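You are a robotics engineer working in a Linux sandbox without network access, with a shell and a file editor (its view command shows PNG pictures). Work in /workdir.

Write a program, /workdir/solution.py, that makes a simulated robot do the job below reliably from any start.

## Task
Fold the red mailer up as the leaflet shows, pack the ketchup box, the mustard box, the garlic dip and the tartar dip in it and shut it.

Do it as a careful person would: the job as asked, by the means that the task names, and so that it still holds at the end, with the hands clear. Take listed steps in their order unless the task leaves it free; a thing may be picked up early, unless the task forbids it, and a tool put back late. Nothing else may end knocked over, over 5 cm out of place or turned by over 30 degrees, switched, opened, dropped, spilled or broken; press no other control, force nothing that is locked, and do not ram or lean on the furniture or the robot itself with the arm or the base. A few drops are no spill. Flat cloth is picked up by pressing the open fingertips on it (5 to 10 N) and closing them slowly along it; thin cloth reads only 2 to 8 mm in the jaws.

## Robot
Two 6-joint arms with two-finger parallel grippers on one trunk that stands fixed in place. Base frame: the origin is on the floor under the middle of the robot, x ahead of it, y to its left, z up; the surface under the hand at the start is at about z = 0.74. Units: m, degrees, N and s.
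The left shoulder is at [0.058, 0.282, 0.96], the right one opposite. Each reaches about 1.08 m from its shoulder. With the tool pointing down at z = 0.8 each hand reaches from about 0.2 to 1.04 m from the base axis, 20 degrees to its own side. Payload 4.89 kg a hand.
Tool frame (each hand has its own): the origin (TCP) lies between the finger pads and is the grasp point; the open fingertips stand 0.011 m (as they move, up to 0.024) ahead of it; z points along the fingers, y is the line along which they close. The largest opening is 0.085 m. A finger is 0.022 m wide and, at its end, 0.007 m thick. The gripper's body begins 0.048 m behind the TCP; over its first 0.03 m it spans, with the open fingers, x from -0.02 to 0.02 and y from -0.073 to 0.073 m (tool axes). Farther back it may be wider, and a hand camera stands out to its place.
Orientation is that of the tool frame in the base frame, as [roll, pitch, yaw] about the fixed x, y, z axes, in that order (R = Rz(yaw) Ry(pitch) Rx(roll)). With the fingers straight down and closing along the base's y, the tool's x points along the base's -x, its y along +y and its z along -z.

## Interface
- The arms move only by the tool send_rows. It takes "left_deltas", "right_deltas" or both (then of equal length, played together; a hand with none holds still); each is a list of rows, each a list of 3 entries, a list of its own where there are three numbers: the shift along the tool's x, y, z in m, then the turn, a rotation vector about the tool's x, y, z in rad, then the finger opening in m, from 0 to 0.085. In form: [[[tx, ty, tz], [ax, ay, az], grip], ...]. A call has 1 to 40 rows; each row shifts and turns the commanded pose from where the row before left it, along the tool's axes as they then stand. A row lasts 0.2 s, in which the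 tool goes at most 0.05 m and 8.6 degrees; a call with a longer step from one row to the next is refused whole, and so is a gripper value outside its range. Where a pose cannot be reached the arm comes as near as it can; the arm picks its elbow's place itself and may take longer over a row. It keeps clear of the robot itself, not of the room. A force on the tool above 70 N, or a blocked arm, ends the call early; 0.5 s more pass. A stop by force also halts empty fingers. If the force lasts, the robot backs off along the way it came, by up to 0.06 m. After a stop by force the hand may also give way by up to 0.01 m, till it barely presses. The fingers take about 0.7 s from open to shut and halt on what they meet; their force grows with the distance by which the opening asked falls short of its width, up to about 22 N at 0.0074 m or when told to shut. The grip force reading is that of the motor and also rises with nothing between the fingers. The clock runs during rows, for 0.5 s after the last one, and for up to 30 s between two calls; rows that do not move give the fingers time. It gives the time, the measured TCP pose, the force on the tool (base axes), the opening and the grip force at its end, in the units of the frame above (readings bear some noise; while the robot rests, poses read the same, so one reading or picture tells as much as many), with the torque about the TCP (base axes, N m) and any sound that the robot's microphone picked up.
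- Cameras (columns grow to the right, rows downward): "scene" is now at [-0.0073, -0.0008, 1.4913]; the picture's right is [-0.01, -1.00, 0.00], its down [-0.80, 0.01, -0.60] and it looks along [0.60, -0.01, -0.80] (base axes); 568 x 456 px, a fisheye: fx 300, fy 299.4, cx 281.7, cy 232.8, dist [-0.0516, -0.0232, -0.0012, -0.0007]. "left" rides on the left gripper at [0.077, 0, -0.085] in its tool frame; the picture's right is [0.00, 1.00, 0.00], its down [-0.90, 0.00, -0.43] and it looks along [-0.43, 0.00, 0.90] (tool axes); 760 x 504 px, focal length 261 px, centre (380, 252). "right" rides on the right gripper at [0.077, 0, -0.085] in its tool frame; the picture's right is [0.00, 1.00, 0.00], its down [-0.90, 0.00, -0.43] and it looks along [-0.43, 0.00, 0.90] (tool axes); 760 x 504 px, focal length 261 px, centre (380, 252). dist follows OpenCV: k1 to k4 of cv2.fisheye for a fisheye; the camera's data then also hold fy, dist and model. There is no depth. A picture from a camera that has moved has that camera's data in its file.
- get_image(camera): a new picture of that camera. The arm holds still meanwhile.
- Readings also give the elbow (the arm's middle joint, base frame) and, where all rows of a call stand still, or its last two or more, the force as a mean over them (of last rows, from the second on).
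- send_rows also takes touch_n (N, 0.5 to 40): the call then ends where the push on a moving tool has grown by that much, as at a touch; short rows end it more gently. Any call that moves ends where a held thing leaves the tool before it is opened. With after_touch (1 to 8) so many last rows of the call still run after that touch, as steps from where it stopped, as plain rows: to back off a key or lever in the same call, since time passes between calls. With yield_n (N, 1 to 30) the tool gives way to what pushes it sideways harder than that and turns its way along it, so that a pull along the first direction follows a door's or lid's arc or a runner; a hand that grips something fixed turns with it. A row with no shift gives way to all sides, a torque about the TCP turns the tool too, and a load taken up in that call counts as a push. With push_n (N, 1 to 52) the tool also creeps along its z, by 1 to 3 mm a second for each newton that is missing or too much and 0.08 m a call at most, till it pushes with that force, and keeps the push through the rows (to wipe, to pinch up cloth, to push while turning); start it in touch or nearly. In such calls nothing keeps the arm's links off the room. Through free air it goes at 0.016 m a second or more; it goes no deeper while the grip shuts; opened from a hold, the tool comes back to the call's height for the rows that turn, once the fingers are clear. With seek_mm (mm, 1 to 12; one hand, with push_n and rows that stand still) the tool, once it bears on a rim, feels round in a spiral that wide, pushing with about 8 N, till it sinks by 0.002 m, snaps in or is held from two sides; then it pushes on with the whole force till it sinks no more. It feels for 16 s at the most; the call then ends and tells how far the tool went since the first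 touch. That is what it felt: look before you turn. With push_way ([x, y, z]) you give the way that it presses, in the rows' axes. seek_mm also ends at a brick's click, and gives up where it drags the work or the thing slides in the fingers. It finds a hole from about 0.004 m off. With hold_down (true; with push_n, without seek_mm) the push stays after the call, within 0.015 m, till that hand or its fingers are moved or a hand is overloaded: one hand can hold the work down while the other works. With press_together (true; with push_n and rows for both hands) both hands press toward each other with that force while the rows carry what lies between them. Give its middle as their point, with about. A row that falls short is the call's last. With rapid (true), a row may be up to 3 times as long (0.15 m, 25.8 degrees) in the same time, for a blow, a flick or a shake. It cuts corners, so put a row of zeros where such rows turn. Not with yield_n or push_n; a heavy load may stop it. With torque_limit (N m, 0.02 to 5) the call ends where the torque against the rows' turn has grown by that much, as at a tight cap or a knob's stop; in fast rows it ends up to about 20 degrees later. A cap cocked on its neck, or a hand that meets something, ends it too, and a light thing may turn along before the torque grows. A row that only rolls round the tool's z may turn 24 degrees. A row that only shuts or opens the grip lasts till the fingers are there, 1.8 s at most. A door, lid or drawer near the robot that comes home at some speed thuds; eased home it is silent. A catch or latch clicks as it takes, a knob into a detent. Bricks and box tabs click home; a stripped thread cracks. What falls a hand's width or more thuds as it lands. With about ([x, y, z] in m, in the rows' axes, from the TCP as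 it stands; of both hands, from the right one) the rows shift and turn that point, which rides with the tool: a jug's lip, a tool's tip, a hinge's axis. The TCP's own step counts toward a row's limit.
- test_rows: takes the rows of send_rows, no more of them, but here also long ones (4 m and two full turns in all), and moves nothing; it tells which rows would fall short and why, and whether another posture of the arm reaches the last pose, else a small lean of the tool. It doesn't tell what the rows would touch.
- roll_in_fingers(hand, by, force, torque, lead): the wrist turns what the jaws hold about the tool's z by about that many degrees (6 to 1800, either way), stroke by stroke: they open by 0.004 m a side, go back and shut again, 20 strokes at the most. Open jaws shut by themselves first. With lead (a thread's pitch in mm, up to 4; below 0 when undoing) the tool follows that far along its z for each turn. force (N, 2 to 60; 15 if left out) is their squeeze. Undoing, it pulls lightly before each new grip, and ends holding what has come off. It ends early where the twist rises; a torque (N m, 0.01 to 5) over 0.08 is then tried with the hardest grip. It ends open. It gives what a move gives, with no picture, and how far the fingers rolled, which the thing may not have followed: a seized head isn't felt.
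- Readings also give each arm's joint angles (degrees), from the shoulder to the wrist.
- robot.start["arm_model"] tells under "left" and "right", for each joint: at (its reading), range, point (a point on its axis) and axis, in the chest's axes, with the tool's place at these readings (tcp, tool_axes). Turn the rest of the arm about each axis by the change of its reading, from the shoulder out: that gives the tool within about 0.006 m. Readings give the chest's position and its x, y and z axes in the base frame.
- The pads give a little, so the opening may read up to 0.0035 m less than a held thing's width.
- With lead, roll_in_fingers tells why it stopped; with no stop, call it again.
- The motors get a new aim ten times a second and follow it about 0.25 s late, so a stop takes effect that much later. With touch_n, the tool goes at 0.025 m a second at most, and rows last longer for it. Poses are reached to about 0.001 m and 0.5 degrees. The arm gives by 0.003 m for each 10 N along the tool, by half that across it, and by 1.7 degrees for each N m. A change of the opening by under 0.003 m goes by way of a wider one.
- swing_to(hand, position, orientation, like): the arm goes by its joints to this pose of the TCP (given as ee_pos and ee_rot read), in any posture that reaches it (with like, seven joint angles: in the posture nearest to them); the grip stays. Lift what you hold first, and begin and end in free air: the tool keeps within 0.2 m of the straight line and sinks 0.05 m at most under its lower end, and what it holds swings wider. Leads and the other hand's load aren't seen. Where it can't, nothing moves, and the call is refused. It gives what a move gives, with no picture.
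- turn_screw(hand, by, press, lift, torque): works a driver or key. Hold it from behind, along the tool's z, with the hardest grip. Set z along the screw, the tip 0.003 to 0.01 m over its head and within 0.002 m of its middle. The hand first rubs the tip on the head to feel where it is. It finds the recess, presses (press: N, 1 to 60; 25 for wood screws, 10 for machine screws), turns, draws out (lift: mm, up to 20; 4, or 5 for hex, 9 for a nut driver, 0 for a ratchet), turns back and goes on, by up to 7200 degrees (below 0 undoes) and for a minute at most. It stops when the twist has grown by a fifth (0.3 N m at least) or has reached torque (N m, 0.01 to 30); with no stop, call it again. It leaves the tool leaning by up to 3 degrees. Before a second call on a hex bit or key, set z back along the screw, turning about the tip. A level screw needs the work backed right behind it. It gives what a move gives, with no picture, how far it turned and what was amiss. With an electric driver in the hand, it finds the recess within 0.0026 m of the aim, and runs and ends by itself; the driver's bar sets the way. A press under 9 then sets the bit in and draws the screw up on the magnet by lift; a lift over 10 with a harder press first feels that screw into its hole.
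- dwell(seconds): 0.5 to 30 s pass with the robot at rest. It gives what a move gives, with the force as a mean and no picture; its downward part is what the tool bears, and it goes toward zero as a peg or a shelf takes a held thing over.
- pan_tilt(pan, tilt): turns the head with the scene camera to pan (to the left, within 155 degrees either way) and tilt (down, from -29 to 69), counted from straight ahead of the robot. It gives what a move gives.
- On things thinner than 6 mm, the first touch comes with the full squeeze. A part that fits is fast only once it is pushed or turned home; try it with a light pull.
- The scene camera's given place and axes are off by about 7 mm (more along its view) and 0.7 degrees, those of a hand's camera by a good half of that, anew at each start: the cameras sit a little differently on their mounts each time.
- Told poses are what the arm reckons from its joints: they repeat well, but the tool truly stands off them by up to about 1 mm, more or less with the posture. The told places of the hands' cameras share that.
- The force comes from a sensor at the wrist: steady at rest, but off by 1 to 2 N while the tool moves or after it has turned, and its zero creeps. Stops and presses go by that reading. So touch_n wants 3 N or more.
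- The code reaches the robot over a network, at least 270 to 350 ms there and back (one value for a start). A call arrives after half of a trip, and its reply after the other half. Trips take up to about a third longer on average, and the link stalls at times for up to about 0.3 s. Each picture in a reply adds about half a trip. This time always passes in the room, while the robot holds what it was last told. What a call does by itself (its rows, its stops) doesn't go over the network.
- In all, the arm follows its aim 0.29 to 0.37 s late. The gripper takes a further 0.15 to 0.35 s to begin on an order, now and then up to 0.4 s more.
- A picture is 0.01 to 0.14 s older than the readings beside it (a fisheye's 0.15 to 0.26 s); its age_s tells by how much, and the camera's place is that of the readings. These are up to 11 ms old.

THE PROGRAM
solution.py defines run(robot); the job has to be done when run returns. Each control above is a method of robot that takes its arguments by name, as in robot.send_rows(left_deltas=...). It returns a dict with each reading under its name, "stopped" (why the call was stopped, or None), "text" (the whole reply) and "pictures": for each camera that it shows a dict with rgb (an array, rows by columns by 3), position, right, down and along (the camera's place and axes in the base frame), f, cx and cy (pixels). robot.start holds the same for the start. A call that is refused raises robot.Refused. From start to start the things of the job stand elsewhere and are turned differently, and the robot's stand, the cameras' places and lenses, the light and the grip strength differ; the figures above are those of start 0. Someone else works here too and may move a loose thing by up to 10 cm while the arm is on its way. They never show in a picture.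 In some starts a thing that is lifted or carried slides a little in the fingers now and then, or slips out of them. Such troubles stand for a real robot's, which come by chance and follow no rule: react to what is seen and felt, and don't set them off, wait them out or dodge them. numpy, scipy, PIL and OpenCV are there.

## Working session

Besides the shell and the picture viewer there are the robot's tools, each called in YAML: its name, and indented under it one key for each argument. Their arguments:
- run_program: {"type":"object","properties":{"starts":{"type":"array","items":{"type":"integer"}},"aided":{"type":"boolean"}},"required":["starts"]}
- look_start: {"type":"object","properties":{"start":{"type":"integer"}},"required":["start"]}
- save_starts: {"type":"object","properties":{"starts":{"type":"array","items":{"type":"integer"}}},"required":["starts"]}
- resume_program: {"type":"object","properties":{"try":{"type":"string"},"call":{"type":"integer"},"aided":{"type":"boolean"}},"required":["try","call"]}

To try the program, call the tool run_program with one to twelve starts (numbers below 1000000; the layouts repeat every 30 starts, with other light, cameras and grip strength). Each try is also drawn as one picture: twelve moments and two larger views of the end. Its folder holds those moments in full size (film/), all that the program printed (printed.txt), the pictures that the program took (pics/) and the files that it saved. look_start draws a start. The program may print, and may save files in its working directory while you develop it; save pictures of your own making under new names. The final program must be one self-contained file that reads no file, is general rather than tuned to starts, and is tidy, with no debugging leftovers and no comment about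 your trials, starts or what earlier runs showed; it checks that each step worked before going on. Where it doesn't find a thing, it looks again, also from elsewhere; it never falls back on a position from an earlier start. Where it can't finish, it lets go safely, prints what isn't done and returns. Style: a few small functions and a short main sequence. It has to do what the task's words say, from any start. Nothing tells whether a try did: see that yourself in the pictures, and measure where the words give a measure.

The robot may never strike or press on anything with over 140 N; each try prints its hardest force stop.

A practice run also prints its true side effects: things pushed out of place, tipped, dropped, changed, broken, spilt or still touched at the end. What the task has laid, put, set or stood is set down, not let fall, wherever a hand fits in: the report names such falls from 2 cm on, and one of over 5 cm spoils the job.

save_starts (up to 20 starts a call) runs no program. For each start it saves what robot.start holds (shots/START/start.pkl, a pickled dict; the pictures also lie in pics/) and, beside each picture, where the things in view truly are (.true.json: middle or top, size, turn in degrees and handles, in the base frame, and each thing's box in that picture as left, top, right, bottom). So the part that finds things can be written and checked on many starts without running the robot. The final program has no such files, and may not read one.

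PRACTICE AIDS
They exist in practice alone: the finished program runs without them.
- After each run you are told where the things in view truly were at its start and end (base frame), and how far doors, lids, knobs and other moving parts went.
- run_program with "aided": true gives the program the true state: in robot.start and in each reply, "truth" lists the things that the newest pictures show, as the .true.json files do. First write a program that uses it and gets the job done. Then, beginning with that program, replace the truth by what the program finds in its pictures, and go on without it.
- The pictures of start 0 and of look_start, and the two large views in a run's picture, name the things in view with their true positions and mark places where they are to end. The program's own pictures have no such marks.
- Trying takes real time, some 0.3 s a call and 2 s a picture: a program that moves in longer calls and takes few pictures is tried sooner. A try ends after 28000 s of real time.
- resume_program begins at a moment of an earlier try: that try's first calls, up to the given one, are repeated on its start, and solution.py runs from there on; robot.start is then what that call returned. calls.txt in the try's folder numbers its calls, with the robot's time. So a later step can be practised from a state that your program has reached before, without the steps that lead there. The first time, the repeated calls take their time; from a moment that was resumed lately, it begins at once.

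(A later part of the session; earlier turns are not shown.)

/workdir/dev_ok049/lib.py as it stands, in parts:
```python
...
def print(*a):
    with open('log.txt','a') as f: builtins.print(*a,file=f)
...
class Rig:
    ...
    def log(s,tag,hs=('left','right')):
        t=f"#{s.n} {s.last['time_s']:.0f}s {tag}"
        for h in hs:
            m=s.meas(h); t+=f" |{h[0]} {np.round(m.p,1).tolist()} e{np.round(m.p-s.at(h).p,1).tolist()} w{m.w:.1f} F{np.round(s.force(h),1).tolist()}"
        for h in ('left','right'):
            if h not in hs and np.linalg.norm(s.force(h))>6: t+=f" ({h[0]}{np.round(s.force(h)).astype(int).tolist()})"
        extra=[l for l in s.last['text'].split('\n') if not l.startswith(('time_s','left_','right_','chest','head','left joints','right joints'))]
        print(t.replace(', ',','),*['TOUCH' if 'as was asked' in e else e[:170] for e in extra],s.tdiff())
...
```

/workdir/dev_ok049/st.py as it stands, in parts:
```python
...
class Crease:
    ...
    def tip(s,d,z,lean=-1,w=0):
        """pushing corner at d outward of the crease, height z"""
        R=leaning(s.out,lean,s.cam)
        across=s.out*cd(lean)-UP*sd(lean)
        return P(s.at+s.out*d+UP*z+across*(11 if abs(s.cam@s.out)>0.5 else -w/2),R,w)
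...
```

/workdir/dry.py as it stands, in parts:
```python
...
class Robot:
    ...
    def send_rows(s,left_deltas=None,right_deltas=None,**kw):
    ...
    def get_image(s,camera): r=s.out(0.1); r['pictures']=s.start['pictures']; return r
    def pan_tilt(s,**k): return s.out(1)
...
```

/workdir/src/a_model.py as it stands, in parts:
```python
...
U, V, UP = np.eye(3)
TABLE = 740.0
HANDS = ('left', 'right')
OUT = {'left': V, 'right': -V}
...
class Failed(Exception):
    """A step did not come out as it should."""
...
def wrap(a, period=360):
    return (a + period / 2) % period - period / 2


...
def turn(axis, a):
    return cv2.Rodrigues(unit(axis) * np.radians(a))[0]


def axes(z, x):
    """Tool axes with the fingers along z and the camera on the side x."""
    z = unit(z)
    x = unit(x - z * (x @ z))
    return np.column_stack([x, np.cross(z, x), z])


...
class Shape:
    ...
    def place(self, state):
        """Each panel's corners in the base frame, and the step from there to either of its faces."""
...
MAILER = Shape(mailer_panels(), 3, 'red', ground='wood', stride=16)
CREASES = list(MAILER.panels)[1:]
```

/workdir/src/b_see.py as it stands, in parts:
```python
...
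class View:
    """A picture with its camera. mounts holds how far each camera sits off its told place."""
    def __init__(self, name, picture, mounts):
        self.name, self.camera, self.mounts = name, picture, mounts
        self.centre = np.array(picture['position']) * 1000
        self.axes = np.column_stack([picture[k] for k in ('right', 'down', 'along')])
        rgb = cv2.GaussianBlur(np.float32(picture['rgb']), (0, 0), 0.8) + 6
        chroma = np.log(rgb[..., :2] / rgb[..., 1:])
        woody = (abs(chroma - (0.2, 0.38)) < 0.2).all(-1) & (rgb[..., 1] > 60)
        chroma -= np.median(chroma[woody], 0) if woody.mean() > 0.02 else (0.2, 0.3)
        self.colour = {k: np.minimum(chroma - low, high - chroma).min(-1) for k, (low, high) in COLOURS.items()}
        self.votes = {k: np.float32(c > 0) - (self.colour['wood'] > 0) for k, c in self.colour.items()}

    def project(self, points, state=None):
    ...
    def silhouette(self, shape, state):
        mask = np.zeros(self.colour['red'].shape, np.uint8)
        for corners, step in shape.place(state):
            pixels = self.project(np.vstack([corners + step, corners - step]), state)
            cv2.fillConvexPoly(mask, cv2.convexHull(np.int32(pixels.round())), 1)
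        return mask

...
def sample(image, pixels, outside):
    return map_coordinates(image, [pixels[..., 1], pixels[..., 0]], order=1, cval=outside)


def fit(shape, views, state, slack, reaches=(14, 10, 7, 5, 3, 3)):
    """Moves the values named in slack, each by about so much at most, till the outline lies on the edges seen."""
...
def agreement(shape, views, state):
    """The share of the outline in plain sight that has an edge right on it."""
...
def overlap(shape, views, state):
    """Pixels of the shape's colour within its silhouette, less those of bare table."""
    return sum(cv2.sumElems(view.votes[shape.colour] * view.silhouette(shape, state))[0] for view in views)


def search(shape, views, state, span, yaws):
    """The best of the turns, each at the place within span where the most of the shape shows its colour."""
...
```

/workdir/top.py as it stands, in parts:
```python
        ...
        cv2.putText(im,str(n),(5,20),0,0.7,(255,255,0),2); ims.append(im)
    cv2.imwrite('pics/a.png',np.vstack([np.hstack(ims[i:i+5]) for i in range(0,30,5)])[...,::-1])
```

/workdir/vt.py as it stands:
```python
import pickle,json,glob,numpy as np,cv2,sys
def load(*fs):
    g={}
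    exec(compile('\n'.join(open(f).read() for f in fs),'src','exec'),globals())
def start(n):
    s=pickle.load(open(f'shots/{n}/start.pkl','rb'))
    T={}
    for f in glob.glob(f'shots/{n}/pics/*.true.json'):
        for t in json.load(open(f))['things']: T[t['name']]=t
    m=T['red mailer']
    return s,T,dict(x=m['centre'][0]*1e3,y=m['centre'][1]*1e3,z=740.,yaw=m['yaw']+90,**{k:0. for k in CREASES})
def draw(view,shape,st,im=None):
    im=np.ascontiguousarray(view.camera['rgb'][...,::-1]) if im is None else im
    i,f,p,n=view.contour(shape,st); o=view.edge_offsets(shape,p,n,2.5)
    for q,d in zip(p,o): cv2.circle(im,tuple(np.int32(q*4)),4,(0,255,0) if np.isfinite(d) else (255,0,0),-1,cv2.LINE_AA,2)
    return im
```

```bash
cd /workdir && cat runs/*/log.txt runs/*/printed.txt | grep -oiE "(stopped|row [0-9]+|fell short|reach|heard)[^|]{0,200}" | sed -E 's/[0-9.-]+/N/g; s/ [A-Z]+=.*//' | sort | uniq -c | sort -rn | head -14; for r in 046 047 048 049; do echo "== $r"; cat runs/${r}_start9/log.txt | sed -E 's/ e\[[^]]*\]//g' | cut -c1-200 | tail -n 22 | grep -v 'pic [a-z]* *$'; done; python3 -c "
import pickle
print({(s['pictures'][k]['f'],s['pictures'][k]['cx']) for n in range(30) for s in [pickle.load(open(f'shots/{n}/start.pkl','rb'))] for k in ('left','right','scene')})"
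```

```text
      7 stopped in row N (right hand 
      3 stopped in row N (left hand): the held thing left the tool; the commanded pose is now the measured one
      3 stopped in row N (left hand) 
      2 stopped in row N (right hand): the force on the tool passed its limit at N N (the readings are from after the stop); the commanded pose is now the measured one
      2 stopped in row N (left hand): the force on the tool passed its limit at N N (the readings are from after the stop); the commanded pose is now the measured one
      2 heard: click, click
      1 stopped', 'text', 'time_s', 'left_ee_pos', 'left_ee_rot', 'left_contact_force', 'left_mean force', 'left_ft_torque', 'left_width', 'left_grasp_force', 'left_joint angles', 'left_elbow', 'right_ee_pos', 'righ
      1 stopped', 'text', 'taken', 'truth', 'pictures'])
      1 stopped in row N (right hand): the held thing left the tool; the commanded pose is now the measured one 
      1 stopped in row N (right hand
      1 stopped in row N (left hand): the force on the tool changed by as much as was asked; the commanded pose now lies on the row's line, as far along as the tool got ["stopped in row N (left hand): the force on t
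      1 reach, approached as far as the arm can: row N (row N: the arm would meet the robot's body; short by N m and N degrees)"]
      1 reach, approached as far as the arm can: row N (row N: the arm would meet the robot's body; short by N m and N degrees) 
      1 reach, approached as far as the arm can: row N (row N: the arm would meet the robot's body; short by N m and N degrees)
== 046
#12 446s  |r [-5.8,57.5,16.7] w51.3 F[-8.9,-6.8,26.0] M=(490,189,741,-85,0) gar=(-6,2,13,49,0) mus=(44,32,13,98,0) tar=(-6,58,24,50,2)
#13 448s grip |r [-6.0,57.9,18.5] w58.7 F[-2.5,-1.1,2.0] M=(489,189,741,-85,0) gar=(-7,2,13,49,0) mus=(47,33,13,95,0) tar=(-7,58,13,50,0)
#15 451s  |r [-6.2,57.4,135.8] w58.7 F[-1.9,-0.9,2.0] 
#17 455s  |l [0.1,249.9,259.8] w60.1 F[4.1,-0.8,1.8] |r [-20.0,-149.1,261.9] w59.6 F[-2.3,-0.7,2.0] gar=(-7,1,13,49,0) ket=(6,-59,13,5,0) mus=(47,32,13,95,0) tar=(-7,57,13,50,0)
#19 459s  |l [129.7,149.9,181.6] w60.1 F[3.6,-0.6,1.9] |r [129.4,-150.1,181.7] w59.6 F[-2.7,-1.7,1.2] 
#20 461s  |l [113.5,132.6,148.8] w60.1 F[2.9,-0.9,1.4] |r [112.5,-133.2,149.2] w59.6 F[-2.7,-1.8,1.0] 
#22 463s  |l [113.9,132.7,148.9] w15.6 F[3.1,-0.9,0.7] |r [113.0,-133.1,149.0] w15.2 F[-3.3,-1.8,1.0] 
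#23 465s grip |l [113.8,132.7,148.9] w2.9 F[3.0,-0.7,1.1] |r [113.2,-133.0,148.9] w2.9 F[-2.6,-1.9,0.7] M=(489,189,742,-85,0) gar=(-7,1,14,49,0) ket=(5,-59,13,5,0) mus=(47,32,14,95,0) tar=(-7,57,14,50
#24 469s  |l [37.8,95.7,161.3] w2.9 F[1.2,0.3,2.3] |r [37.1,-95.7,162.0] w2.9 F[1.0,-2.6,-0.8] L=4 LLW=92 M=(490,189,743,-85,1) gar=(-8,0,15,49,1) ket=(5,-59,15,5,1) mus=(47,31,16,95,1) tar=(-8,57,15,
#25 pic scene M=(489,189,743,-85,1) ket=(4,-59,15,5,1)
#26 472s  |l [38.9,95.2,146.2] w3.3 F[1.4,0.8,1.7] |r [38.3,-96.2,146.5] w2.9 F[1.2,-1.6,0.1] L=22 M=(515,191,743,-85,1) gar=(16,0,15,49,1) ket=(29,-59,14,5,1) mus=(73,31,15,95,1) tar=(16,57,14,49,1)
#27 474s  |l [42.3,95.4,134.2] w3.3 F[-0.5,0.4,1.4] |r [42.3,-96.1,134.8] w2.9 F[1.9,-2.4,0.8] L=32 M=(530,192,742,-85,1) gar=(30,-1,14,49,1) ket=(44,-59,14,5,1) mus=(88,31,15,95,1) tar=(30,57,14,50,1
#28 476s  |l [48.9,95.9,117.9] w2.9 F[0.1,-0.3,2.4] |r [48.7,-95.5,117.8] w2.9 F[1.2,-1.9,0.7] L=44 M=(548,194,742,-85,0) RWT=79.0 gar=(47,1,14,49,0) ket=(61,-57,14,5,0) mus=(106,32,14,95,0) tar=(47,5
#29 pic left RLW=92 ket=(61,-58,13,5,0)
#31 478s grip |l [49.3,94.8,117.3] w20.0 F[1.2,-1.6,1.6] |r [48.8,-95.8,118.6] w20.0 F[1.4,-0.4,1.1] L=29 LLW=83 M=(548,194,741,-85,0) RBE=90 RLW=84 gar=(47,0,13,49,0) mus=(106,31,13,95,0) tar=(46,56,
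#32 480s  |l [-14.4,97.2,146.8] w20.0 F[1.3,-2.9,0.5] |r [-14.5,-97.8,148.4] w20.0 F[1.4,0.4,1.6] L=16 LLW=53 M=(505,190,741,-84,0) RLW=66 gar=(3,1,13,50,0) ket=(18,-58,13,6,0) mus=(62,33,13,96,0) tar
== 047
#1 pic scene LFE=90 LIW=99 LLW=92 LOW=90 LWT=80.2 M=(548,194,742,-85,0) RFE=90 RIW=100 RLW=92 ROW=90 RWT=79.0
#2 479s grip |r [-10.2,-95.7,118.5] w14.1 F[1.4,0.2,1.0] M=(548,194,741,-85,0) RLW=88
#3 481s  |r [-56.1,-94.8,140.2] w14.1 F[1.5,0.7,1.2] L=43 LBE=90 TF=38
#4 486s  |r [26.8,-29.4,164.7] w0.0 F[-0.3,-0.5,1.0] FW=84 M=(548,193,741,-85,0)
#5 487s  |r [17.9,-30.0,159.0] w0.0 F[0.2,-0.1,0.3] 
#6 489s grip |l [-10.1,95.0,117.4] w14.1 F[0.9,-2.2,0.6] L=42 LLW=87 RLW=87
#7 491s  |l [-54.7,94.2,138.7] w14.1 F[1.8,-2.2,0.8] M=(547,193,741,-85,0)
#8 492s  |l [-58.8,111.8,143.4] w14.1 F[2.0,-2.7,0.5] left hand out of reach, approached as far as the arm can: row 1 (row 1: the arm would meet the robot's body; short by 0.01 m and 0.0 degrees) BW=8
== 048
#1 pic scene FW=84 L=42 LFE=90 LIW=99 LLW=87 LOW=90 LWT=80.2 M=(547,193,741,-85,0) RLW=87 RWT=79.0 TF=38
#2 496s  |l [-20.2,229.9,149.6] w0.0 F[3.5,-2.1,1.2] BW=85 L=40 M=(544,192,741,-87,0) RBE=90 RIW=100 ROW=90
#3 pic left RFE=90
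#4 498s  |r [0.9,-29.4,141.9] w0.0 F[1.2,0.7,3.5] BW=86 L=51 LLW=88 RLW=88
#5 500s  |r [-9.8,-29.6,127.1] w0.0 F[1.0,-1.7,3.0] L=61
#6 503s  |r [14.1,-29.6,155.0] w0.0 F[0.1,-0.4,0.3] L=48
#8 506s  |r [-20.1,-28.7,105.6] w0.0 F[-0.1,0.6,3.4] BW=87 L=73 LLW=89 RLW=89
#9 509s  |r [15.0,-29.3,154.6] w0.0 F[-0.8,-0.3,0.6] L=51 LLW=88 RLW=88
#11 520s dwell |l [-20.1,229.8,149.6] w0.0 F[4.3,-2.4,1.0] |r [14.8,-29.4,154.4] w0.0 F[-0.4,-0.4,0.4] 
== 049
#1 pic scene BW=87 FW=84 L=51 LLW=88 LWT=80.2 M=(544,192,741,-87,0) RBE=90 RIW=100 RLW=88 RWT=79.0 TF=38
#2 525s hold |l [-0.4,108.8,72.4] w0.0 F[-5.1,-0.2,22.7] LFE=90 LIW=99 LOW=90 M=(544,191,741,-87,0)
#3 529s  |r [-43.1,-10.3,176.0] w0.0 F[-1.8,-1.5,3.2] (l[-4,0,23]) 
#4 531s  |r [-59.4,-10.4,133.2] w0.0 F[-3.9,-3.0,5.9] (l[-3,-1,21]) L=57 TF=69
#5 533s  |r [-56.0,-11.0,115.4] w0.0 F[-6.6,-4.2,6.8] (l[-2,-1,21]) L=62 M=(546,191,742,-86,0) TF=92
#6 536s  |r [-64.9,-10.7,78.3] w0.0 F[-4.7,-2.7,5.2] (l[0,-3,23]) BW=86 L=74 LLW=89 M=(547,190,741,-86,0) RLW=89 TF=94
#7 pic right RFE=90
#8 537s  |r [-83.4,-10.9,82.5] w0.0 F[-1.4,-1.4,2.6] (l[0,-3,22]) TF=93
#9 541s  |r [-22.9,-10.3,112.3] w0.0 F[1.4,-0.6,2.9] (l[-1,-2,22]) M=(547,191,741,-86,0) RWT=78.9
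#10 543s  |r [-28.3,-10.5,92.6] w0.0 F[1.8,-1.4,3.2] (l[-1,-3,22]) L=84 LWT=80.7 TF=91
#11 544s  |r [-30.4,-10.0,80.4] w0.0 F[0.7,0.7,2.8] (l[-1,-2,22]) L=90 LIW=98 LWT=81.2 TF=88
#12 546s  |r [-30.9,-10.5,72.6] w0.0 F[0.9,1.1,3.4] (l[0,-2,22]) L=94 LWT=81.6 RWT=78.7 TF=85
#13 547s  |r [-31.0,-10.1,68.5] w0.0 F[0.7,0.4,2.8] (l[0,-2,22]) L=96 LWT=81.7 RWT=78.6 TF=83
#14 548s  |r [-31.0,-10.2,68.0] w0.0 F[-2.2,-2.1,8.4] (l[0,-2,22]) 
#15 551s  |r [-14.9,-10.9,129.3] w0.0 F[0.3,-0.1,-0.1] (l[0,-2,22]) 
#17 555s  |l [-20.0,230.1,150.0] w0.0 F[5.3,-0.9,1.4] |r [-20.5,-230.1,150.5] w0.0 F[-1.6,-1.7,1.5] RIW=101 ROW=90
#18 566s dwell |l [-20.1,230.0,150.2] w0.0 F[5.0,-0.5,1.4] |r [-20.4,-229.9,150.5] w0.0 F[-1.5,-1.7,1.7] 
#19 pic left LBE=90
{(300.0, 281.7), (261.0, 380.0)}
```

```bash
cd /workdir && cat > src/c_rig.py <<'E'


# ---------------------------------------------------------------- moving

@dataclass
class Tip:
    """A hand's pose: the point between its fingertips, its axes, its opening and whether it squeezes."""
    p: np.ndarray
    R: np.ndarray
    w: float = 0
    squeeze: bool = False

    def __add__(self, shift):
        return replace(self, p=np.add(self.p, shift))

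    def back(self, by):
        return self + self.R[:, 2] * -by

    def lead(self):
        """How far the fingertips stand ahead of the TCP."""
        return np.sqrt(57.5 ** 2 - (self.w / 2 - 5.7) ** 2) - 33.5


def rotation_between(a, b):
    return Rotation.from_matrix(a.R.T @ b.R).as_rotvec()


def blend(a, b, t):
    return Tip(a.p + (b.p - a.p) * t, a.R @ cv2.Rodrigues(rotation_between(a, b) * t)[0], a.w + (b.w - a.w) * t, b.squeeze)


def row(a, b):
    opening = 0.0 if b.squeeze else float(np.clip(b.w, 0, 85)) / 1000
    return [(a.R.T @ (b.p - a.p) / 1000).tolist(), rotation_between(a, b).tolist(), opening]


class Rig:
    """The robot, with what it knows of the mailer. aim holds the commanded TCP poses in the base frame."""

    def __init__(self, robot):
        self.robot, self.reply, self.mounts = robot, robot.start, {}
        self.mailer = {'x': 0, 'y': 0, 'z': TABLE, 'yaw': 0, **dict.fromkeys(CREASES, 0)}
        self.aim = {h: self.tcp(h) for h in HANDS}

    def frame(self):
        return turn(UP, self.mailer['yaw']), np.array([self.mailer['x'], self.mailer['y'], TABLE])

    def to_base(self, tip):
        R, origin = self.frame()
        return replace(tip, p=origin + R @ tip.p, R=R @ tip.R).back(tip.lead())

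    def to_mailer(self, tcp):
        R, origin = self.frame()
        return replace(tcp, p=R.T @ (tcp.p - origin), R=R.T @ tcp.R).back(-tcp.lead())

    def tcp(self, h):
        R = Rotation.from_euler('xyz', self.reply[f'{h}_ee_rot'], degrees=True).as_matrix()
        return Tip(np.array(self.reply[f'{h}_ee_pos']) * 1000, R, min(self.reply[f'{h}_width'] * 1000, 85))

    def at(self, h):
        return self.to_mailer(self.aim[h])

    def measured(self, h):
        return self.to_mailer(self.tcp(h))

    def force(self, h):
        return self.frame()[0].T @ self.reply[f'{h}_contact_force']

    def view(self, camera):
        return View(camera, self.robot.get_image(camera=camera)['pictures'][camera], self.mounts)

    def move(self, paths, speed=200, spin=40, touch=None):
        """Takes each hand through its poses, all in step. Tells whether a touch of that force ended it."""
        paths = {h: [path] if isinstance(path, Tip) else path for h, path in paths.items()}
        last, poses = self.aim, []
        for i in range(max(map(len, paths.values()))):
            goal = {h: self.to_base(path[min(i, len(path) - 1)]) for h, path in paths.items()}
            seconds = max(max(np.linalg.norm(goal[h].p - last[h].p) / speed, abs(goal[h].w - last[h].w) / 100,
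                              np.degrees(np.linalg.norm(rotation_between(last[h], goal[h]))) / spin) for h in goal)
            n = int(seconds / 0.2 - 1e-6) + 1
            poses += [{h: blend(last[h], goal[h], (k + 1) / n) for h in goal} for k in range(n)]
            last = goal
        return self.send(poses, **({'touch_n': touch} if touch else {}))

    def send(self, poses, **options):
        for _ in range(20):
            part = [self.aim] + poses[:40]
            rows = {f'{h}_deltas': [row(a[h], b[h]) for a, b in zip(part, part[1:])] for h in poses[0]}
            self.reply = self.robot.send_rows(**rows, **options)
            stop = self.reply['stopped'] or ('out of reach' in self.reply['text'] and 'out of reach')
            if stop:
                self.aim = {h: replace(self.tcp(h), w=a.w, squeeze=a.squeeze) for h, a in {**self.aim, **part[-1]}.items()}
                if 'as was asked' in stop:
                    return True
                # Card that slides off a pushing finger also counts as a held thing leaving.
                if 'held thing left' not in stop or any(a.squeeze for a in self.aim.values()):
                    raise Failed(stop)
                poses = poses[int(re.search(r'row (\d+)', stop + ' row 1')[1]) - 1:]
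            else:
                self.aim, poses = {**self.aim, **part[-1]}, poses[40:]
            if not poses:
                return False
        raise Failed('the move keeps stopping')

    def grip(self, hands, w, squeeze=False):
        """Sets the opening with the arms at rest. A squeeze has to find something about w wide."""
        self.send([{h: replace(self.aim[h], w=w, squeeze=squeeze) for h in hands}])
        if squeeze and not all(map(self.holds, hands)):
            raise Failed('the grip missed')

    def holds(self, h):
        w = self.aim[h].w
        return self.aim[h].squeeze and max(w - 5, 1) < self.tcp(h).w < w + 4


# ---------------------------------------------------------------- keeping track of the mailer

DOWN = axes(-UP, -U)
POSE_SLACK = {'x': 10, 'y': 10, 'yaw': 3}


def mount_slack(cameras):
    return {(c, i): size * (2 if c == 'scene' else 1) for c in cameras for i, size in enumerate((4, 4, 5, 0.4, 0.4, 0.4))}


def read_mailer(views, state, expected):
    """The mailer's state in these views, after a step that should have brought some creases to the expected angles."""
    guess = {**state, **expected}
    slack = {**POSE_SLACK, **{k: 15 if k in expected else 4 for k in CREASES if guess[k]}}
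    fits = [fit(MAILER, views, guess, slack)]
    for span in (0, 130):
        if agreement(MAILER, views, fits[-1]) > 0.85:
            break
        if span:
            guess = search(MAILER, views, guess, span, guess['yaw'] + np.arange(-40, 41, 5))
        trial = max(({**guess, **{k: state[k] + t * (a - state[k]) for k, a in expected.items()}}
                     for t in np.linspace(1.2, 0, 13)), key=lambda s: overlap(MAILER, views, s))
        for k in [k for k in CREASES if k in slack] * 2:
            trial[k] += max(range(-60, 61, 6), key=lambda d: overlap(MAILER, views, {**trial, k: trial[k] + d}) - 4 * abs(d))
        fits.append(fit(MAILER, views, trial, slack))
    return max(fits, key=lambda s: agreement(MAILER, views, s))


def look(rig, expected=None):
    """Raises both hands beside the mailer and measures its place and its creases."""
    for height, spread in ((200, 170), (290, 150)):
        corners = np.vstack([c for c, _ in MAILER.place({**rig.mailer, **(expected or {}), 'x': 0, 'y': 0, 'yaw': 0})])
        middle = (corners[:, 0].min() + corners[:, 0].max()) / 2
        rig.move({h: Tip(U * max(middle - 55, -40) + OUT[h] * spread + UP * height, DOWN, rig.aim[h].w) for h in HANDS})
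        views = [rig.view(h) for h in HANDS]
        state = read_mailer(views, rig.mailer, expected or {})
        if agreement(MAILER, views, state) > 0.6:
            rig.mailer = state
            return views
    raise Failed('the mailer cannot be made out')


def confirm(rig, h):
    """A last glance from a hand that is about to touch: the mailer has to be where it was."""
    view = rig.view(h)
    state = fit(MAILER, [view], rig.mailer, POSE_SLACK, (14, 7, 4))
    if agreement(MAILER, [view], state) < 0.45 or max(abs(state[k] - rig.mailer[k]) for k in POSE_SLACK) > 5:
        raise Failed('the mailer has been moved')
    return view


def survey(rig):
    """Finds the flat blank anywhere on the table, and gives the views of all three cameras."""
    rig.mailer.update(x=0, y=0, yaw=0)
    for x, y, pan in ((480, 100, 12), (560, 220, 30), (420, -50, -10)):
        rig.move({h: [rig.at(h) + UP * max(0, 300 - rig.at(h).p[2]), Tip(OUT[h] * 230 + (x, y, 300), DOWN, 85)] for h in HANDS})
        rig.robot.pan_tilt(pan=pan, tilt=55)
        views = [rig.view(c) for c in ('scene', *HANDS)]
        state = search(MAILER, views[:1], {**rig.mailer, 'x': 550, 'y': y}, 400, np.arange(0, 360, 6))
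        state = fit(MAILER, views[:1], state, {'x': 30, 'y': 30, 'yaw': 10})
        state = fit(MAILER, views, state, {**POSE_SLACK, **mount_slack(v.name for v in views)}, (20, 14, 10, 7, 5, 3))
        if agreement(MAILER, views, state) > 0.7:
            rig.mailer = {k: state[k] for k in rig.mailer}
            return views
    raise Failed('the flat mailer is not in sight')


def calibrate(rig):
    """Learns how the hand cameras sit, from views of the flat blank with the wrists turned three ways."""
    views = []
    for camera in (-V, V, -U):
        rig.move({h: [Tip(U * 30 + OUT[h] * 150 + UP * 200, R, 85) for R in (DOWN, axes(-UP, camera))] for h in HANDS})
        views += [rig.view(h) for h in HANDS]
    state = fit(MAILER, views, rig.mailer, {**POSE_SLACK, **mount_slack(HANDS)}, (20, 14, 10, 7, 5, 3, 2, 2))
    if agreement(MAILER, views, state) < 0.85:
        raise Failed('the views of the blank disagree')
    rig.mounts.update({k: state[k] for k in mount_slack(HANDS)})
    rig.mailer = {k: state[k] for k in rig.mailer}


# ---------------------------------------------------------------- laying the blank out

BALANCE = U * 70


def work_place(views, blank):
    """Where the blank, lid away from the robot, has bare table all round it and on its way there."""
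    cell = 8
    corner = np.array([0, -400, TABLE])
    ground = corner + cell * np.stack(np.meshgrid(np.arange(150), np.arange(170), 0, indexing='ij'), -1)[:, :, 0]
    bare = sum((sample(v.colour['wood'], v.project(ground), -1) > 0) | (sample(v.silhouette(MAILER, blank), v.project(ground), 0) > 0)
               for v in views)
    bare = cv2.morphologyEx(np.uint8(bare > 0), cv2.MORPH_CLOSE, np.ones((3, 3)))
    room = cell * (cv2.distanceTransform(bare, cv2.DIST_L2, 3) - cv2.distanceTransform(1 - bare, cv2.DIST_L2, 3))
    rim = MAILER.rim({**blank, 'x': 0, 'y': 0, 'yaw': 0}, 25)[0] - BALANCE
    start = np.array([blank['x'], blank['y'], 0]) + turn(UP, blank['yaw']) @ BALANCE

    def crowding(points, margin):
        return np.max(margin - map_coordinates(room, ((points - corner)[:, :2] / cell).T, order=1), initial=0)

    def cost(place):
        way = np.vstack([start + t * (place + BALANCE - start) + rim @ turn(UP, blank['yaw'] * (1 - t)).T
                         for t in np.linspace(0.2, 1, 9)])
        fingers = place + np.array([(-160, -22, 0), (385, 0, 0), (0, 280, 0), (0, -280, 0), (130, -260, 0)])
        return crowding(way, 15) + 2 * crowding(fingers, 25) + np.linalg.norm(place - (480, 230, 0)) / 10

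    return min((np.array([x, y, 0]) for x in range(420, 571, 10) for y in range(150, 361, 10)), key=cost)


def lay_out(rig):
    """Slides the blank to its work place under the left hand's open fingertips."""
    views = survey(rig)
    R, origin = rig.frame()
    goal = R.T @ (work_place(views, rig.mailer) + BALANCE - origin) * (1, 1, 0)
    yaw = wrap(rig.mailer['yaw'])
    first = Tip(BALANCE, turn(UP, -yaw / 2) @ DOWN, 85)
    rig.move({'left': [first + UP * 120, first + UP * 15]})
    confirm(rig, 'right')
    rig.move({'left': first + UP * -2}, speed=40)
    rig.move({'left': Tip(goal + UP * -2, turn(UP, -yaw) @ first.R, 85)}, speed=70, spin=25)
    rig.move({'left': rig.at('left') + UP * 60})
    x, y, _ = origin + R @ goal - BALANCE
    rig.mailer.update(x=x, y=y, yaw=0)
    look(rig)
    if np.hypot(rig.mailer['x'] - x, rig.mailer['y'] - y) > 20 or abs(rig.mailer['yaw']) > 8:
        raise Failed('the blank did not follow the fingers')
    calibrate(rig)
E
cat > dev/dbg.py <<'E'


# ================= dev only
import builtins,time as _time
def LOG(*a):
    with open('log.txt','a') as f: builtins.print(*a,file=f)
_T={}; _N=[0]; _told={}; _t0=_time.time()
_NAMES={'front':'front wall','back':'back wall','lid':'lid','flap':'tuck flap'}
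for _h in HANDS: _NAMES.update({f'{_h} front ear':f'{_h} front ear',f'{_h} back ear':f'{_h} back ear',f'{_h} wing':f'{_h} lid wing',f'{_h} outer':f'{_h} outer wall',f'{_h} top':f'{_h} wall top',f'{_h} inner':f'{_h} inner wall'})
def _ab(k): return ''.join(x[0] for x in _NAMES.get(k,k).split()).upper()
def _r(v,n=0): return str(np.round(v,n).tolist() if n else np.round(v).astype(int).tolist()).replace(' ','')
class _Spy:
    def __init__(s,r): s.r=r; s.start=r.start; s.Refused=r.Refused; s.note(r.start)
    def note(s,o):
        for t in o.get('truth',[]): _T[t['name'].replace('red mailer ','')]=t
    def __getattr__(s,k):
        def f(**kw):
            o=getattr(s.r,k)(**kw); _N[0]+=k!='get_image'; s.note(o); return o
        return f
def _diff(rig):
    out=[]
    for k,t in _T.items():
        if 'now' in t: k=_ab(k); v=round(t['now'])
        elif k=='red mailer' or 'box' in k or 'dip' in k:
            v=[round(c*1000) for c in t['centre']]+[round(t['yaw'])+90*(k=='red mailer'),round(t['tilt'])]; k='M' if k=='red mailer' else k[:3]
        else: continue
        if np.abs(np.array(v)-_told.get(k,0)).max()>1.5: out.append(f'{k}={_r(v)}'); _told[k]=v
    return ' '.join(sorted(out))
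_send=Rig.send
def _send2(s,poses,**o):
    import sys
    f=sys._getframe(2); tag=f.f_code.co_name
    try: return _send(s,poses,**o)
    finally:
        t=f"#{_N[0]} {s.reply['time_s']:.0f}s {tag}"
        for h in HANDS:
            m=s.measured(h)
            if h in poses[0]: t+=f" |{h[0]}{_r(m.p)} w{m.w:.0f} F{_r(s.force(h))}"
            elif np.linalg.norm(s.force(h))>7: t+=f" ({h[0]}{_r(s.force(h))})"
        extra=[l for l in s.reply['text'].split('\n') if l and not l.startswith(('time_s','left_','right_','chest','head'))]
        LOG(t,*['TOUCH' if 'as was asked' in e else '!!'+e[:150] for e in extra],_diff(s))
Rig.send=_send2
def _err(st):
    if 'red mailer' not in _T: return ''
    m=_T['red mailer']; e=_r([st['x']-m['centre'][0]*1e3,st['y']-m['centre'][1]*1e3,wrap(st['yaw']-m['yaw']-90)],1)
    return 'err'+e+' '+' '.join(f"{_ab(k)}{st[k]-_T[n]['now']:+.0f}" for k,n in _NAMES.items() if n in _T and abs(st[k]-_T[n]['now'])>2.5)
def _spy(name,after):
    f=globals()[name]
    def g(rig,*a,**k):
        try: r=f(rig,*a,**k)
        except Failed as e: LOG(f'** #{_N[0]}',name,'FAILED',e); raise
        after(rig,r,*a); return r
    globals()[name]=g
def _state(rig): return _r([rig.mailer[k] for k in('x','y','yaw')],1)+' '+' '.join(f'{_ab(k)}{rig.mailer[k]:.0f}' for k in CREASES if rig.mailer[k])
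def _save(rig):
    with open('states.txt','a') as f: builtins.print(repr((_N[0],{k:float(v) for k,v in rig.mailer.items()},{k:float(v) for k,v in rig.mounts.items()},_T)),file=f)
def _looked(rig,views,*a): LOG(f'@@ #{_N[0]} real{_time.time()-_t0:.0f}',_state(rig),'ag%.2f'%agreement(MAILER,views,rig.mailer),_err(rig.mailer)); _save(rig)
_spy('look',_looked); _spy('survey',_looked)
_spy('calibrate',lambda rig,r:(LOG('@@ cal',_err(rig.mailer),_r(list(rig.mounts.values()),1)),_save(rig)))
def _conf(rig,v,*a):
    st=fit(MAILER,[v],rig.mailer,POSE_SLACK,(14,7,4)); LOG('   confirm ag%.2f'%agreement(MAILER,[v],st),_r([st[k]-rig.mailer[k] for k in POSE_SLACK],1))
_spy('confirm',_conf)
_init=Rig.__init__
Rig.__init__=lambda s,robot:_init(s,_Spy(robot))
E
cat > dev/t1.py <<'E'


def run(robot):
    rig=Rig(robot)
    for _ in range(3):
        try: lay_out(rig); break
        except Failed as e: LOG('**',e)
    LOG('real',_time.strftime('%T',_time.gmtime(_t0)),_time.strftime('%T',_time.gmtime()))
E
cat > /tmp/c.py <<'E'
exec(open('vt.py').read()); load('src/a_model.py','src/b_see.py','src/c_rig.py'); import time; from top import top
ims=[]
for n in range(30):
    s,T,tr=start(n); tr['yaw']=wrap(tr['yaw'])
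    vs=[View(k,s['pictures'][k],{}) for k in ('scene','left','right')]
    p=work_place(vs,tr); im=top(s['pictures']['scene'])
    X,Y=np.meshgrid(np.arange(1100,100,-4),np.arange(850,-550,-4),indexing='ij'); G=np.stack([X,Y,X*0+740.],-1)
    b=sum(sample(v.colour['wood'],v.project(G),-1)>0 for v in vs)>0; im=im[:250,:350]; im[b]=im[b]*.5+[0,100,0]
    im=np.ascontiguousarray(im)
    for c,_ in MAILER.place({**tr,'x':p[0],'y':p[1],'yaw':0}): cv2.polylines(im,[np.int32(np.c_[850-c[:,1],1100-c[:,0]]/4)],True,(255,255,255))
    cv2.putText(im,f'{n} {p[:2]}',(5,20),0,0.6,(255,255,0),2); ims.append(im)
cv2.imwrite('pics/a.png',np.vstack([np.hstack(ims[i:i+5]) for i in range(0,30,5)])[...,::-1])
E
python3 /tmp/c.py
```

```text
(no output)
```

View /workdir/pics/a.png

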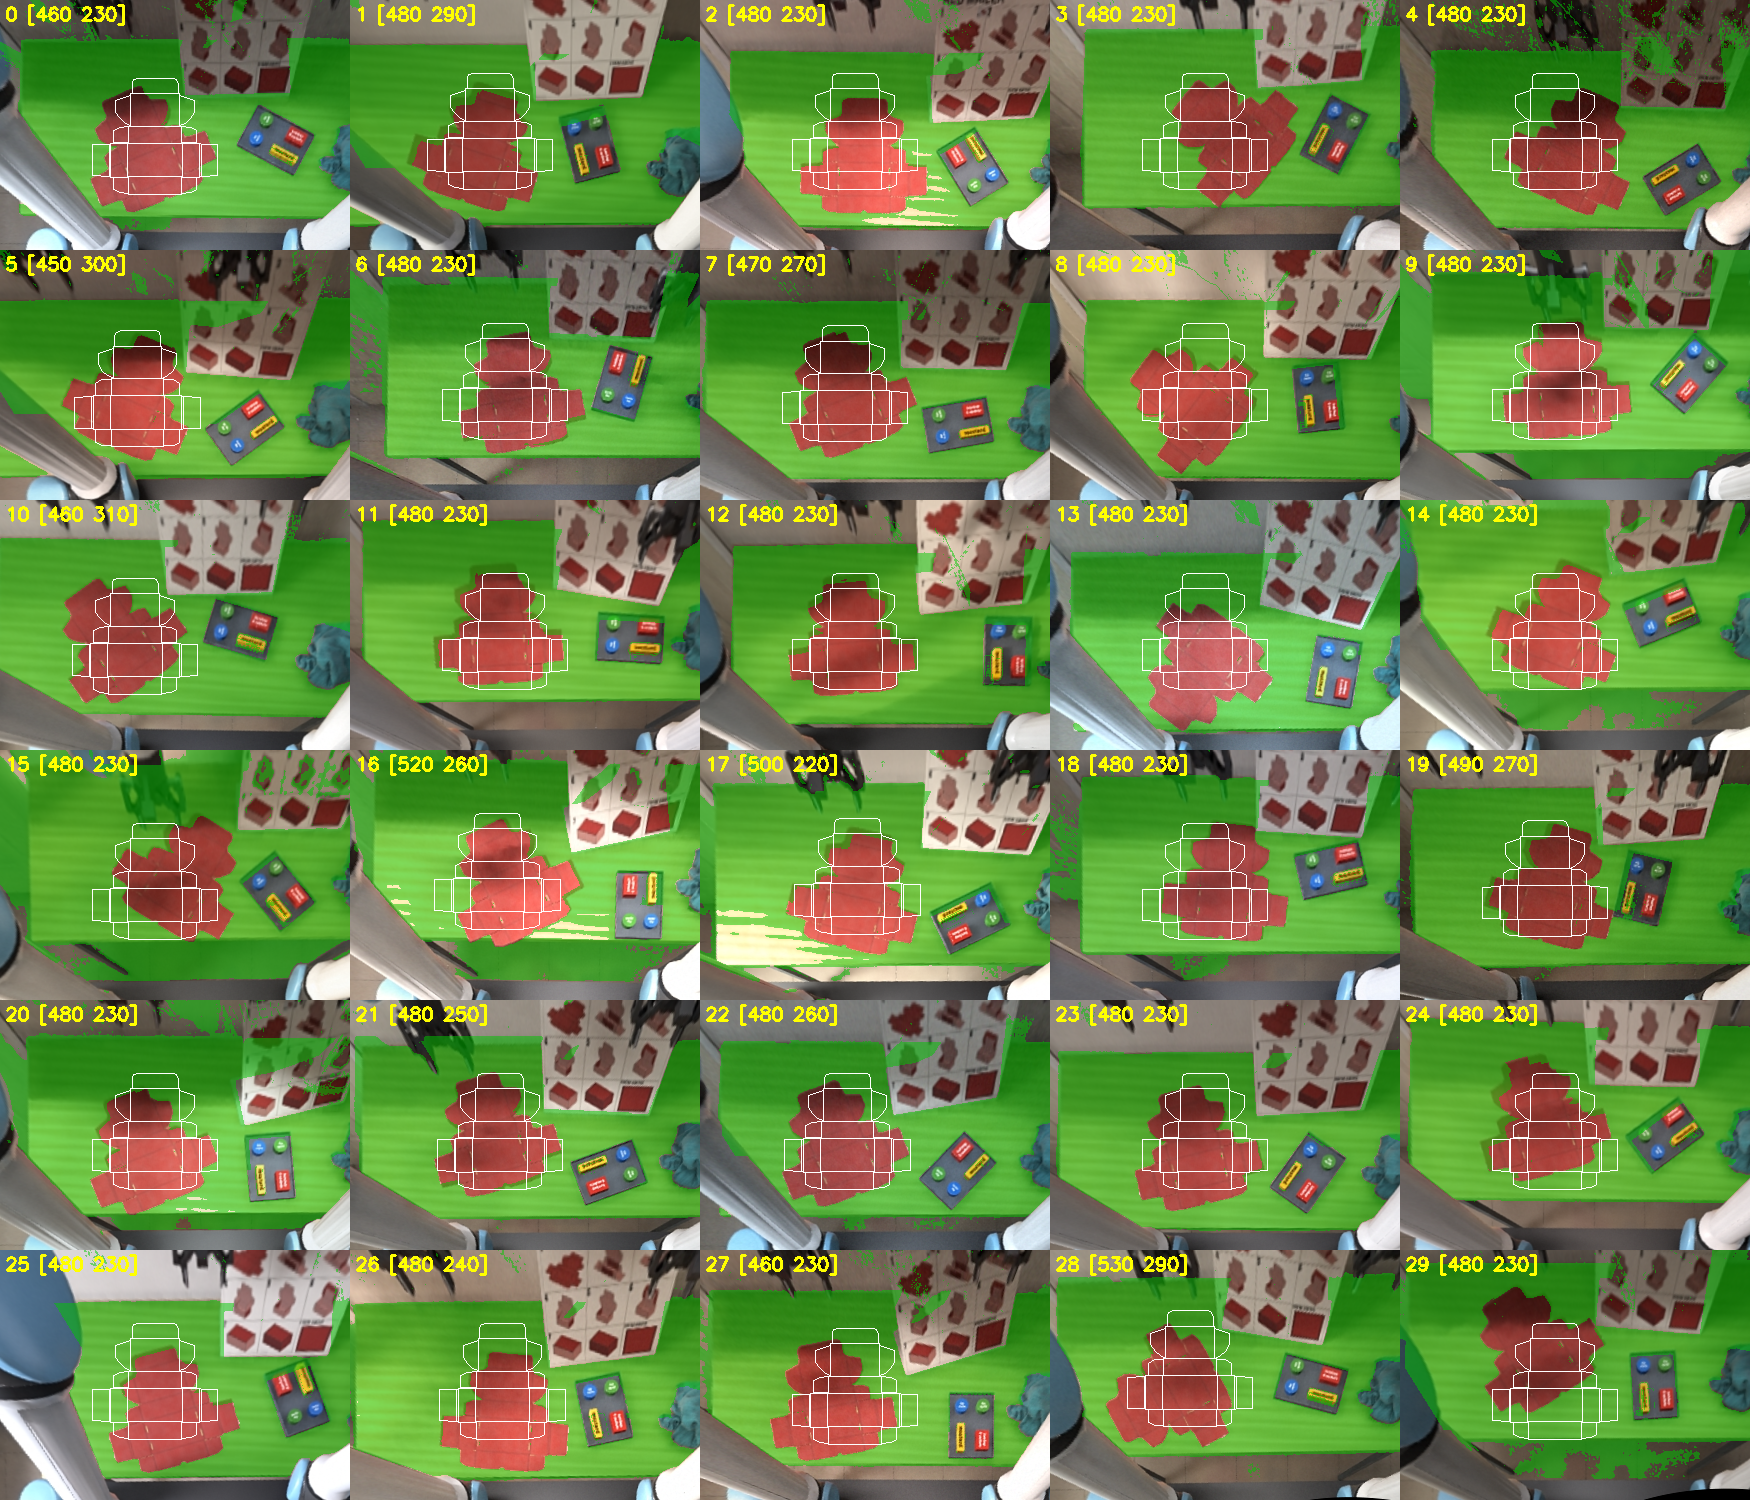

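```bash
cd /workdir && cat > /tmp/d.py <<'E'
exec(open('vt.py').read()); load('src/a_model.py','src/b_see.py')
xs=np.arange(120,1100,4)
for n in range(30):
    s,T,tr=start(n); v=View('scene',s['pictures']['scene'],{})
    X,Y=np.meshgrid(xs,np.arange(-300,500,8),indexing='ij'); p=v.project(np.stack([X,Y,X*0+740.],-1))
    c=np.log(np.stack([sample(v.camera['rgb'][...,i].astype('f4'),p,0) for i in range(3)],-1)+6)
    d=np.median(abs(c[2:]-c[:-2]).max(-1),1); x=xs[1:-1]
    pk=[i for i in range(2,len(d)-2) if d[i]==d[i-2:i+3].max()]; pk=sorted(sorted(pk,key=lambda i:-d[i])[:5])
    print(n,' '.join(f'{x[i]}:{d[i]:.2f}' for i in pk),'| blank',int(MAILER.rim(tr)[0][:,0].min()))
    if n in(2,17):
        print(s['pictures']['scene']['rgb'][tuple(np.int32(v.project(np.array([[290,680,740.],[230,50,740]]))).T[::-1])].tolist())
E
python3 /tmp/d.py
```

```text
0 172:0.35 240:0.55 648:0.10 712:0.17 932:0.19 | blank 255
1 192:0.65 212:0.69 256:0.09 708:0.23 924:0.14 | blank 241
2 180:0.31 200:1.05 616:0.11 644:0.10 892:0.26 | blank 245
[[110, 100, 98], [254, 230, 179]]
3 164:0.54 284:0.36 744:0.08 760:0.10 976:0.25 | blank 286
4 176:0.55 196:0.39 640:0.13 664:0.13 888:0.22 | blank 242
5 184:0.27 204:1.04 600:0.13 652:0.11 900:0.26 | blank 252
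6 164:0.30 280:0.65 708:0.12 744:0.13 964:0.27 | blank 302
7 172:0.60 192:0.49 308:0.10 624:0.20 888:0.29 | blank 275
8 176:0.63 196:0.67 380:0.09 672:0.11 900:0.32 | blank 203
9 184:0.43 304:1.13 756:0.17 828:0.09 1012:0.11 | blank 338
10 180:0.51 248:0.22 500:0.09 668:0.08 724:0.33 | blank 275
11 184:0.17 304:0.61 652:0.09 840:0.10 1020:0.27 | blank 353
12 192:0.67 212:0.55 316:0.10 800:0.09 924:0.33 | blank 300
13 168:0.23 188:0.78 608:0.13 656:0.12 880:0.23 | blank 192
14 180:0.37 352:0.47 700:0.10 804:0.09 1064:0.22 | blank 339
15 180:0.24 336:0.40 784:0.12 948:0.09 1052:0.12 | blank 335
16 176:0.22 344:0.50 772:0.09 828:0.11 1052:0.29 | blank 313
17 176:1.11 244:0.31 560:0.09 920:0.09 964:0.16 | blank 278
[[255, 255, 219], [237, 214, 188]]
18 176:0.22 296:0.60 748:0.09 816:0.09 996:0.14 | blank 335
19 180:0.58 240:0.44 252:0.38 672:0.10 952:0.30 | blank 302
20 184:0.38 248:1.07 680:0.14 724:0.11 948:0.26 | blank 242
21 172:0.24 240:0.64 356:0.10 644:0.14 928:0.22 | blank 325
22 176:0.22 244:0.79 676:0.09 712:0.12 928:0.22 | blank 278
23 192:0.84 292:0.08 308:0.11 536:0.09 892:0.31 | blank 262
24 188:0.34 304:0.42 424:0.09 760:0.18 1020:0.13 | blank 361
25 180:0.77 192:0.55 624:0.08 680:0.10 900:0.31 | blank 212
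26 176:0.26 196:0.62 616:0.11 688:0.10 892:0.25 | blank 215
27 184:0.46 248:0.34 676:0.10 716:0.11 932:0.39 | blank 254
28 172:0.17 292:0.39 328:0.09 716:0.10 760:0.12 | blank 318
29 180:0.19 348:0.76 468:0.11 796:0.11 1044:0.19 | blank 448
```

```bash
cd /workdir && python3 - <<'E'
s=open('src/b_see.py').read()
s=s.replace("else (0.2, 0.3)\n","else (0.2, 0.3)\n        chroma[(rgb[..., 0] > 255) & (rgb[..., 1] > np.maximum(215, rgb[..., 2] + 18))] = 0  # overexposed wood\n")
open('src/b_see.py','w').write(s)
s=open('src/c_rig.py').read()
a=s.index('def work_place'); b=s.index("    rim = MAILER.rim({**blank")
s=s[:a]+'''def table_room(views, blank):
    """For each cell of GROUND, how far the bare table, or the blank on it, reaches to every side."""
    bare = np.zeros(GROUND.shape[:2], np.uint8)
    front = 0
    for view in views:
        pixels = view.project(GROUND)
        card = cv2.dilate(sample(view.silhouette(MAILER, blank), pixels, 0), np.ones((3, 3)))
        bare |= card | (sample(view.colour['wood'], pixels, -1) > 0)
        # The floor may have the table's colour, but the table's front edge shows as a step all across.
        light = np.log(np.dstack([sample(c, pixels, np.nan) for c in cv2.split(np.float32(view.camera['rgb']) + 6)]))
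        light[cv2.dilate(card, np.ones((7, 7))) > 0] = np.nan
        stepped = (abs(light[2:] - light[:-2]).max(-1) > 0.2).sum(1) * CELL > 400
        front = max([front, *np.flatnonzero(stepped & (GROUND[1:-1, 0, 0] < blank['x'])) + 1])
    bare[:front + 1] = 0
    bare = cv2.medianBlur(bare, 5)
    return CELL * (cv2.distanceTransform(bare, cv2.DIST_L2, 3) - cv2.distanceTransform(1 - bare, cv2.DIST_L2, 3))


def work_place(views, blank):
    """Where the blank, lid away from the robot, has bare table all round it and on its way there."""
    room = table_room(views, blank)
'''+s[b:]
s=s.replace("((points - corner)[:, :2] / cell)","((points - GROUND[0, 0])[:, :2] / CELL)")
s=s.replace("BALANCE = U * 70\n","BALANCE = U * 70\nCELL = 5\nGROUND = np.stack(np.meshgrid(np.arange(0, 1200, CELL), np.arange(-400, 900, CELL), TABLE, indexing='ij'), -1)[:, :, 0]\n")
s=s.replace("(480, 230, 0)","(440, 240, 0)").replace("range(420, 571, 10)","range(440, 571, 10)").replace("crowding(way, 15) + 2 * crowding(fingers, 25)","crowding(way[way[:, 0] > place[0] - 100], 25) + 2 * crowding(fingers, 30)")
open('src/c_rig.py','w').write(s)
E
sed -i 's/^    b=sum.*/    b=map_coordinates(table_room(vs,tr),[X\/5,(Y+400)\/5],order=1)>0; im=im[:250,:350]; im[b]=im[b]*.5+[0,100,0]/' /tmp/c.py; python3 /tmp/c.py; python3 -c "
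import cv2; a=cv2.imread('pics/a.png'); cv2.imwrite('pics/a.png',cv2.resize(a,None,fx=.7,fy=.7,interpolation=cv2.INTER_AREA))"
cat > mk.sh <<'E'
#!/bin/bash
cd /workdir; cat src/*.py "$@" > solution.py; python3 -m py_compile solution.py; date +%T
E
./mk.sh dev/dbg.py dev/t1.py
```

```text
00:18:22
```

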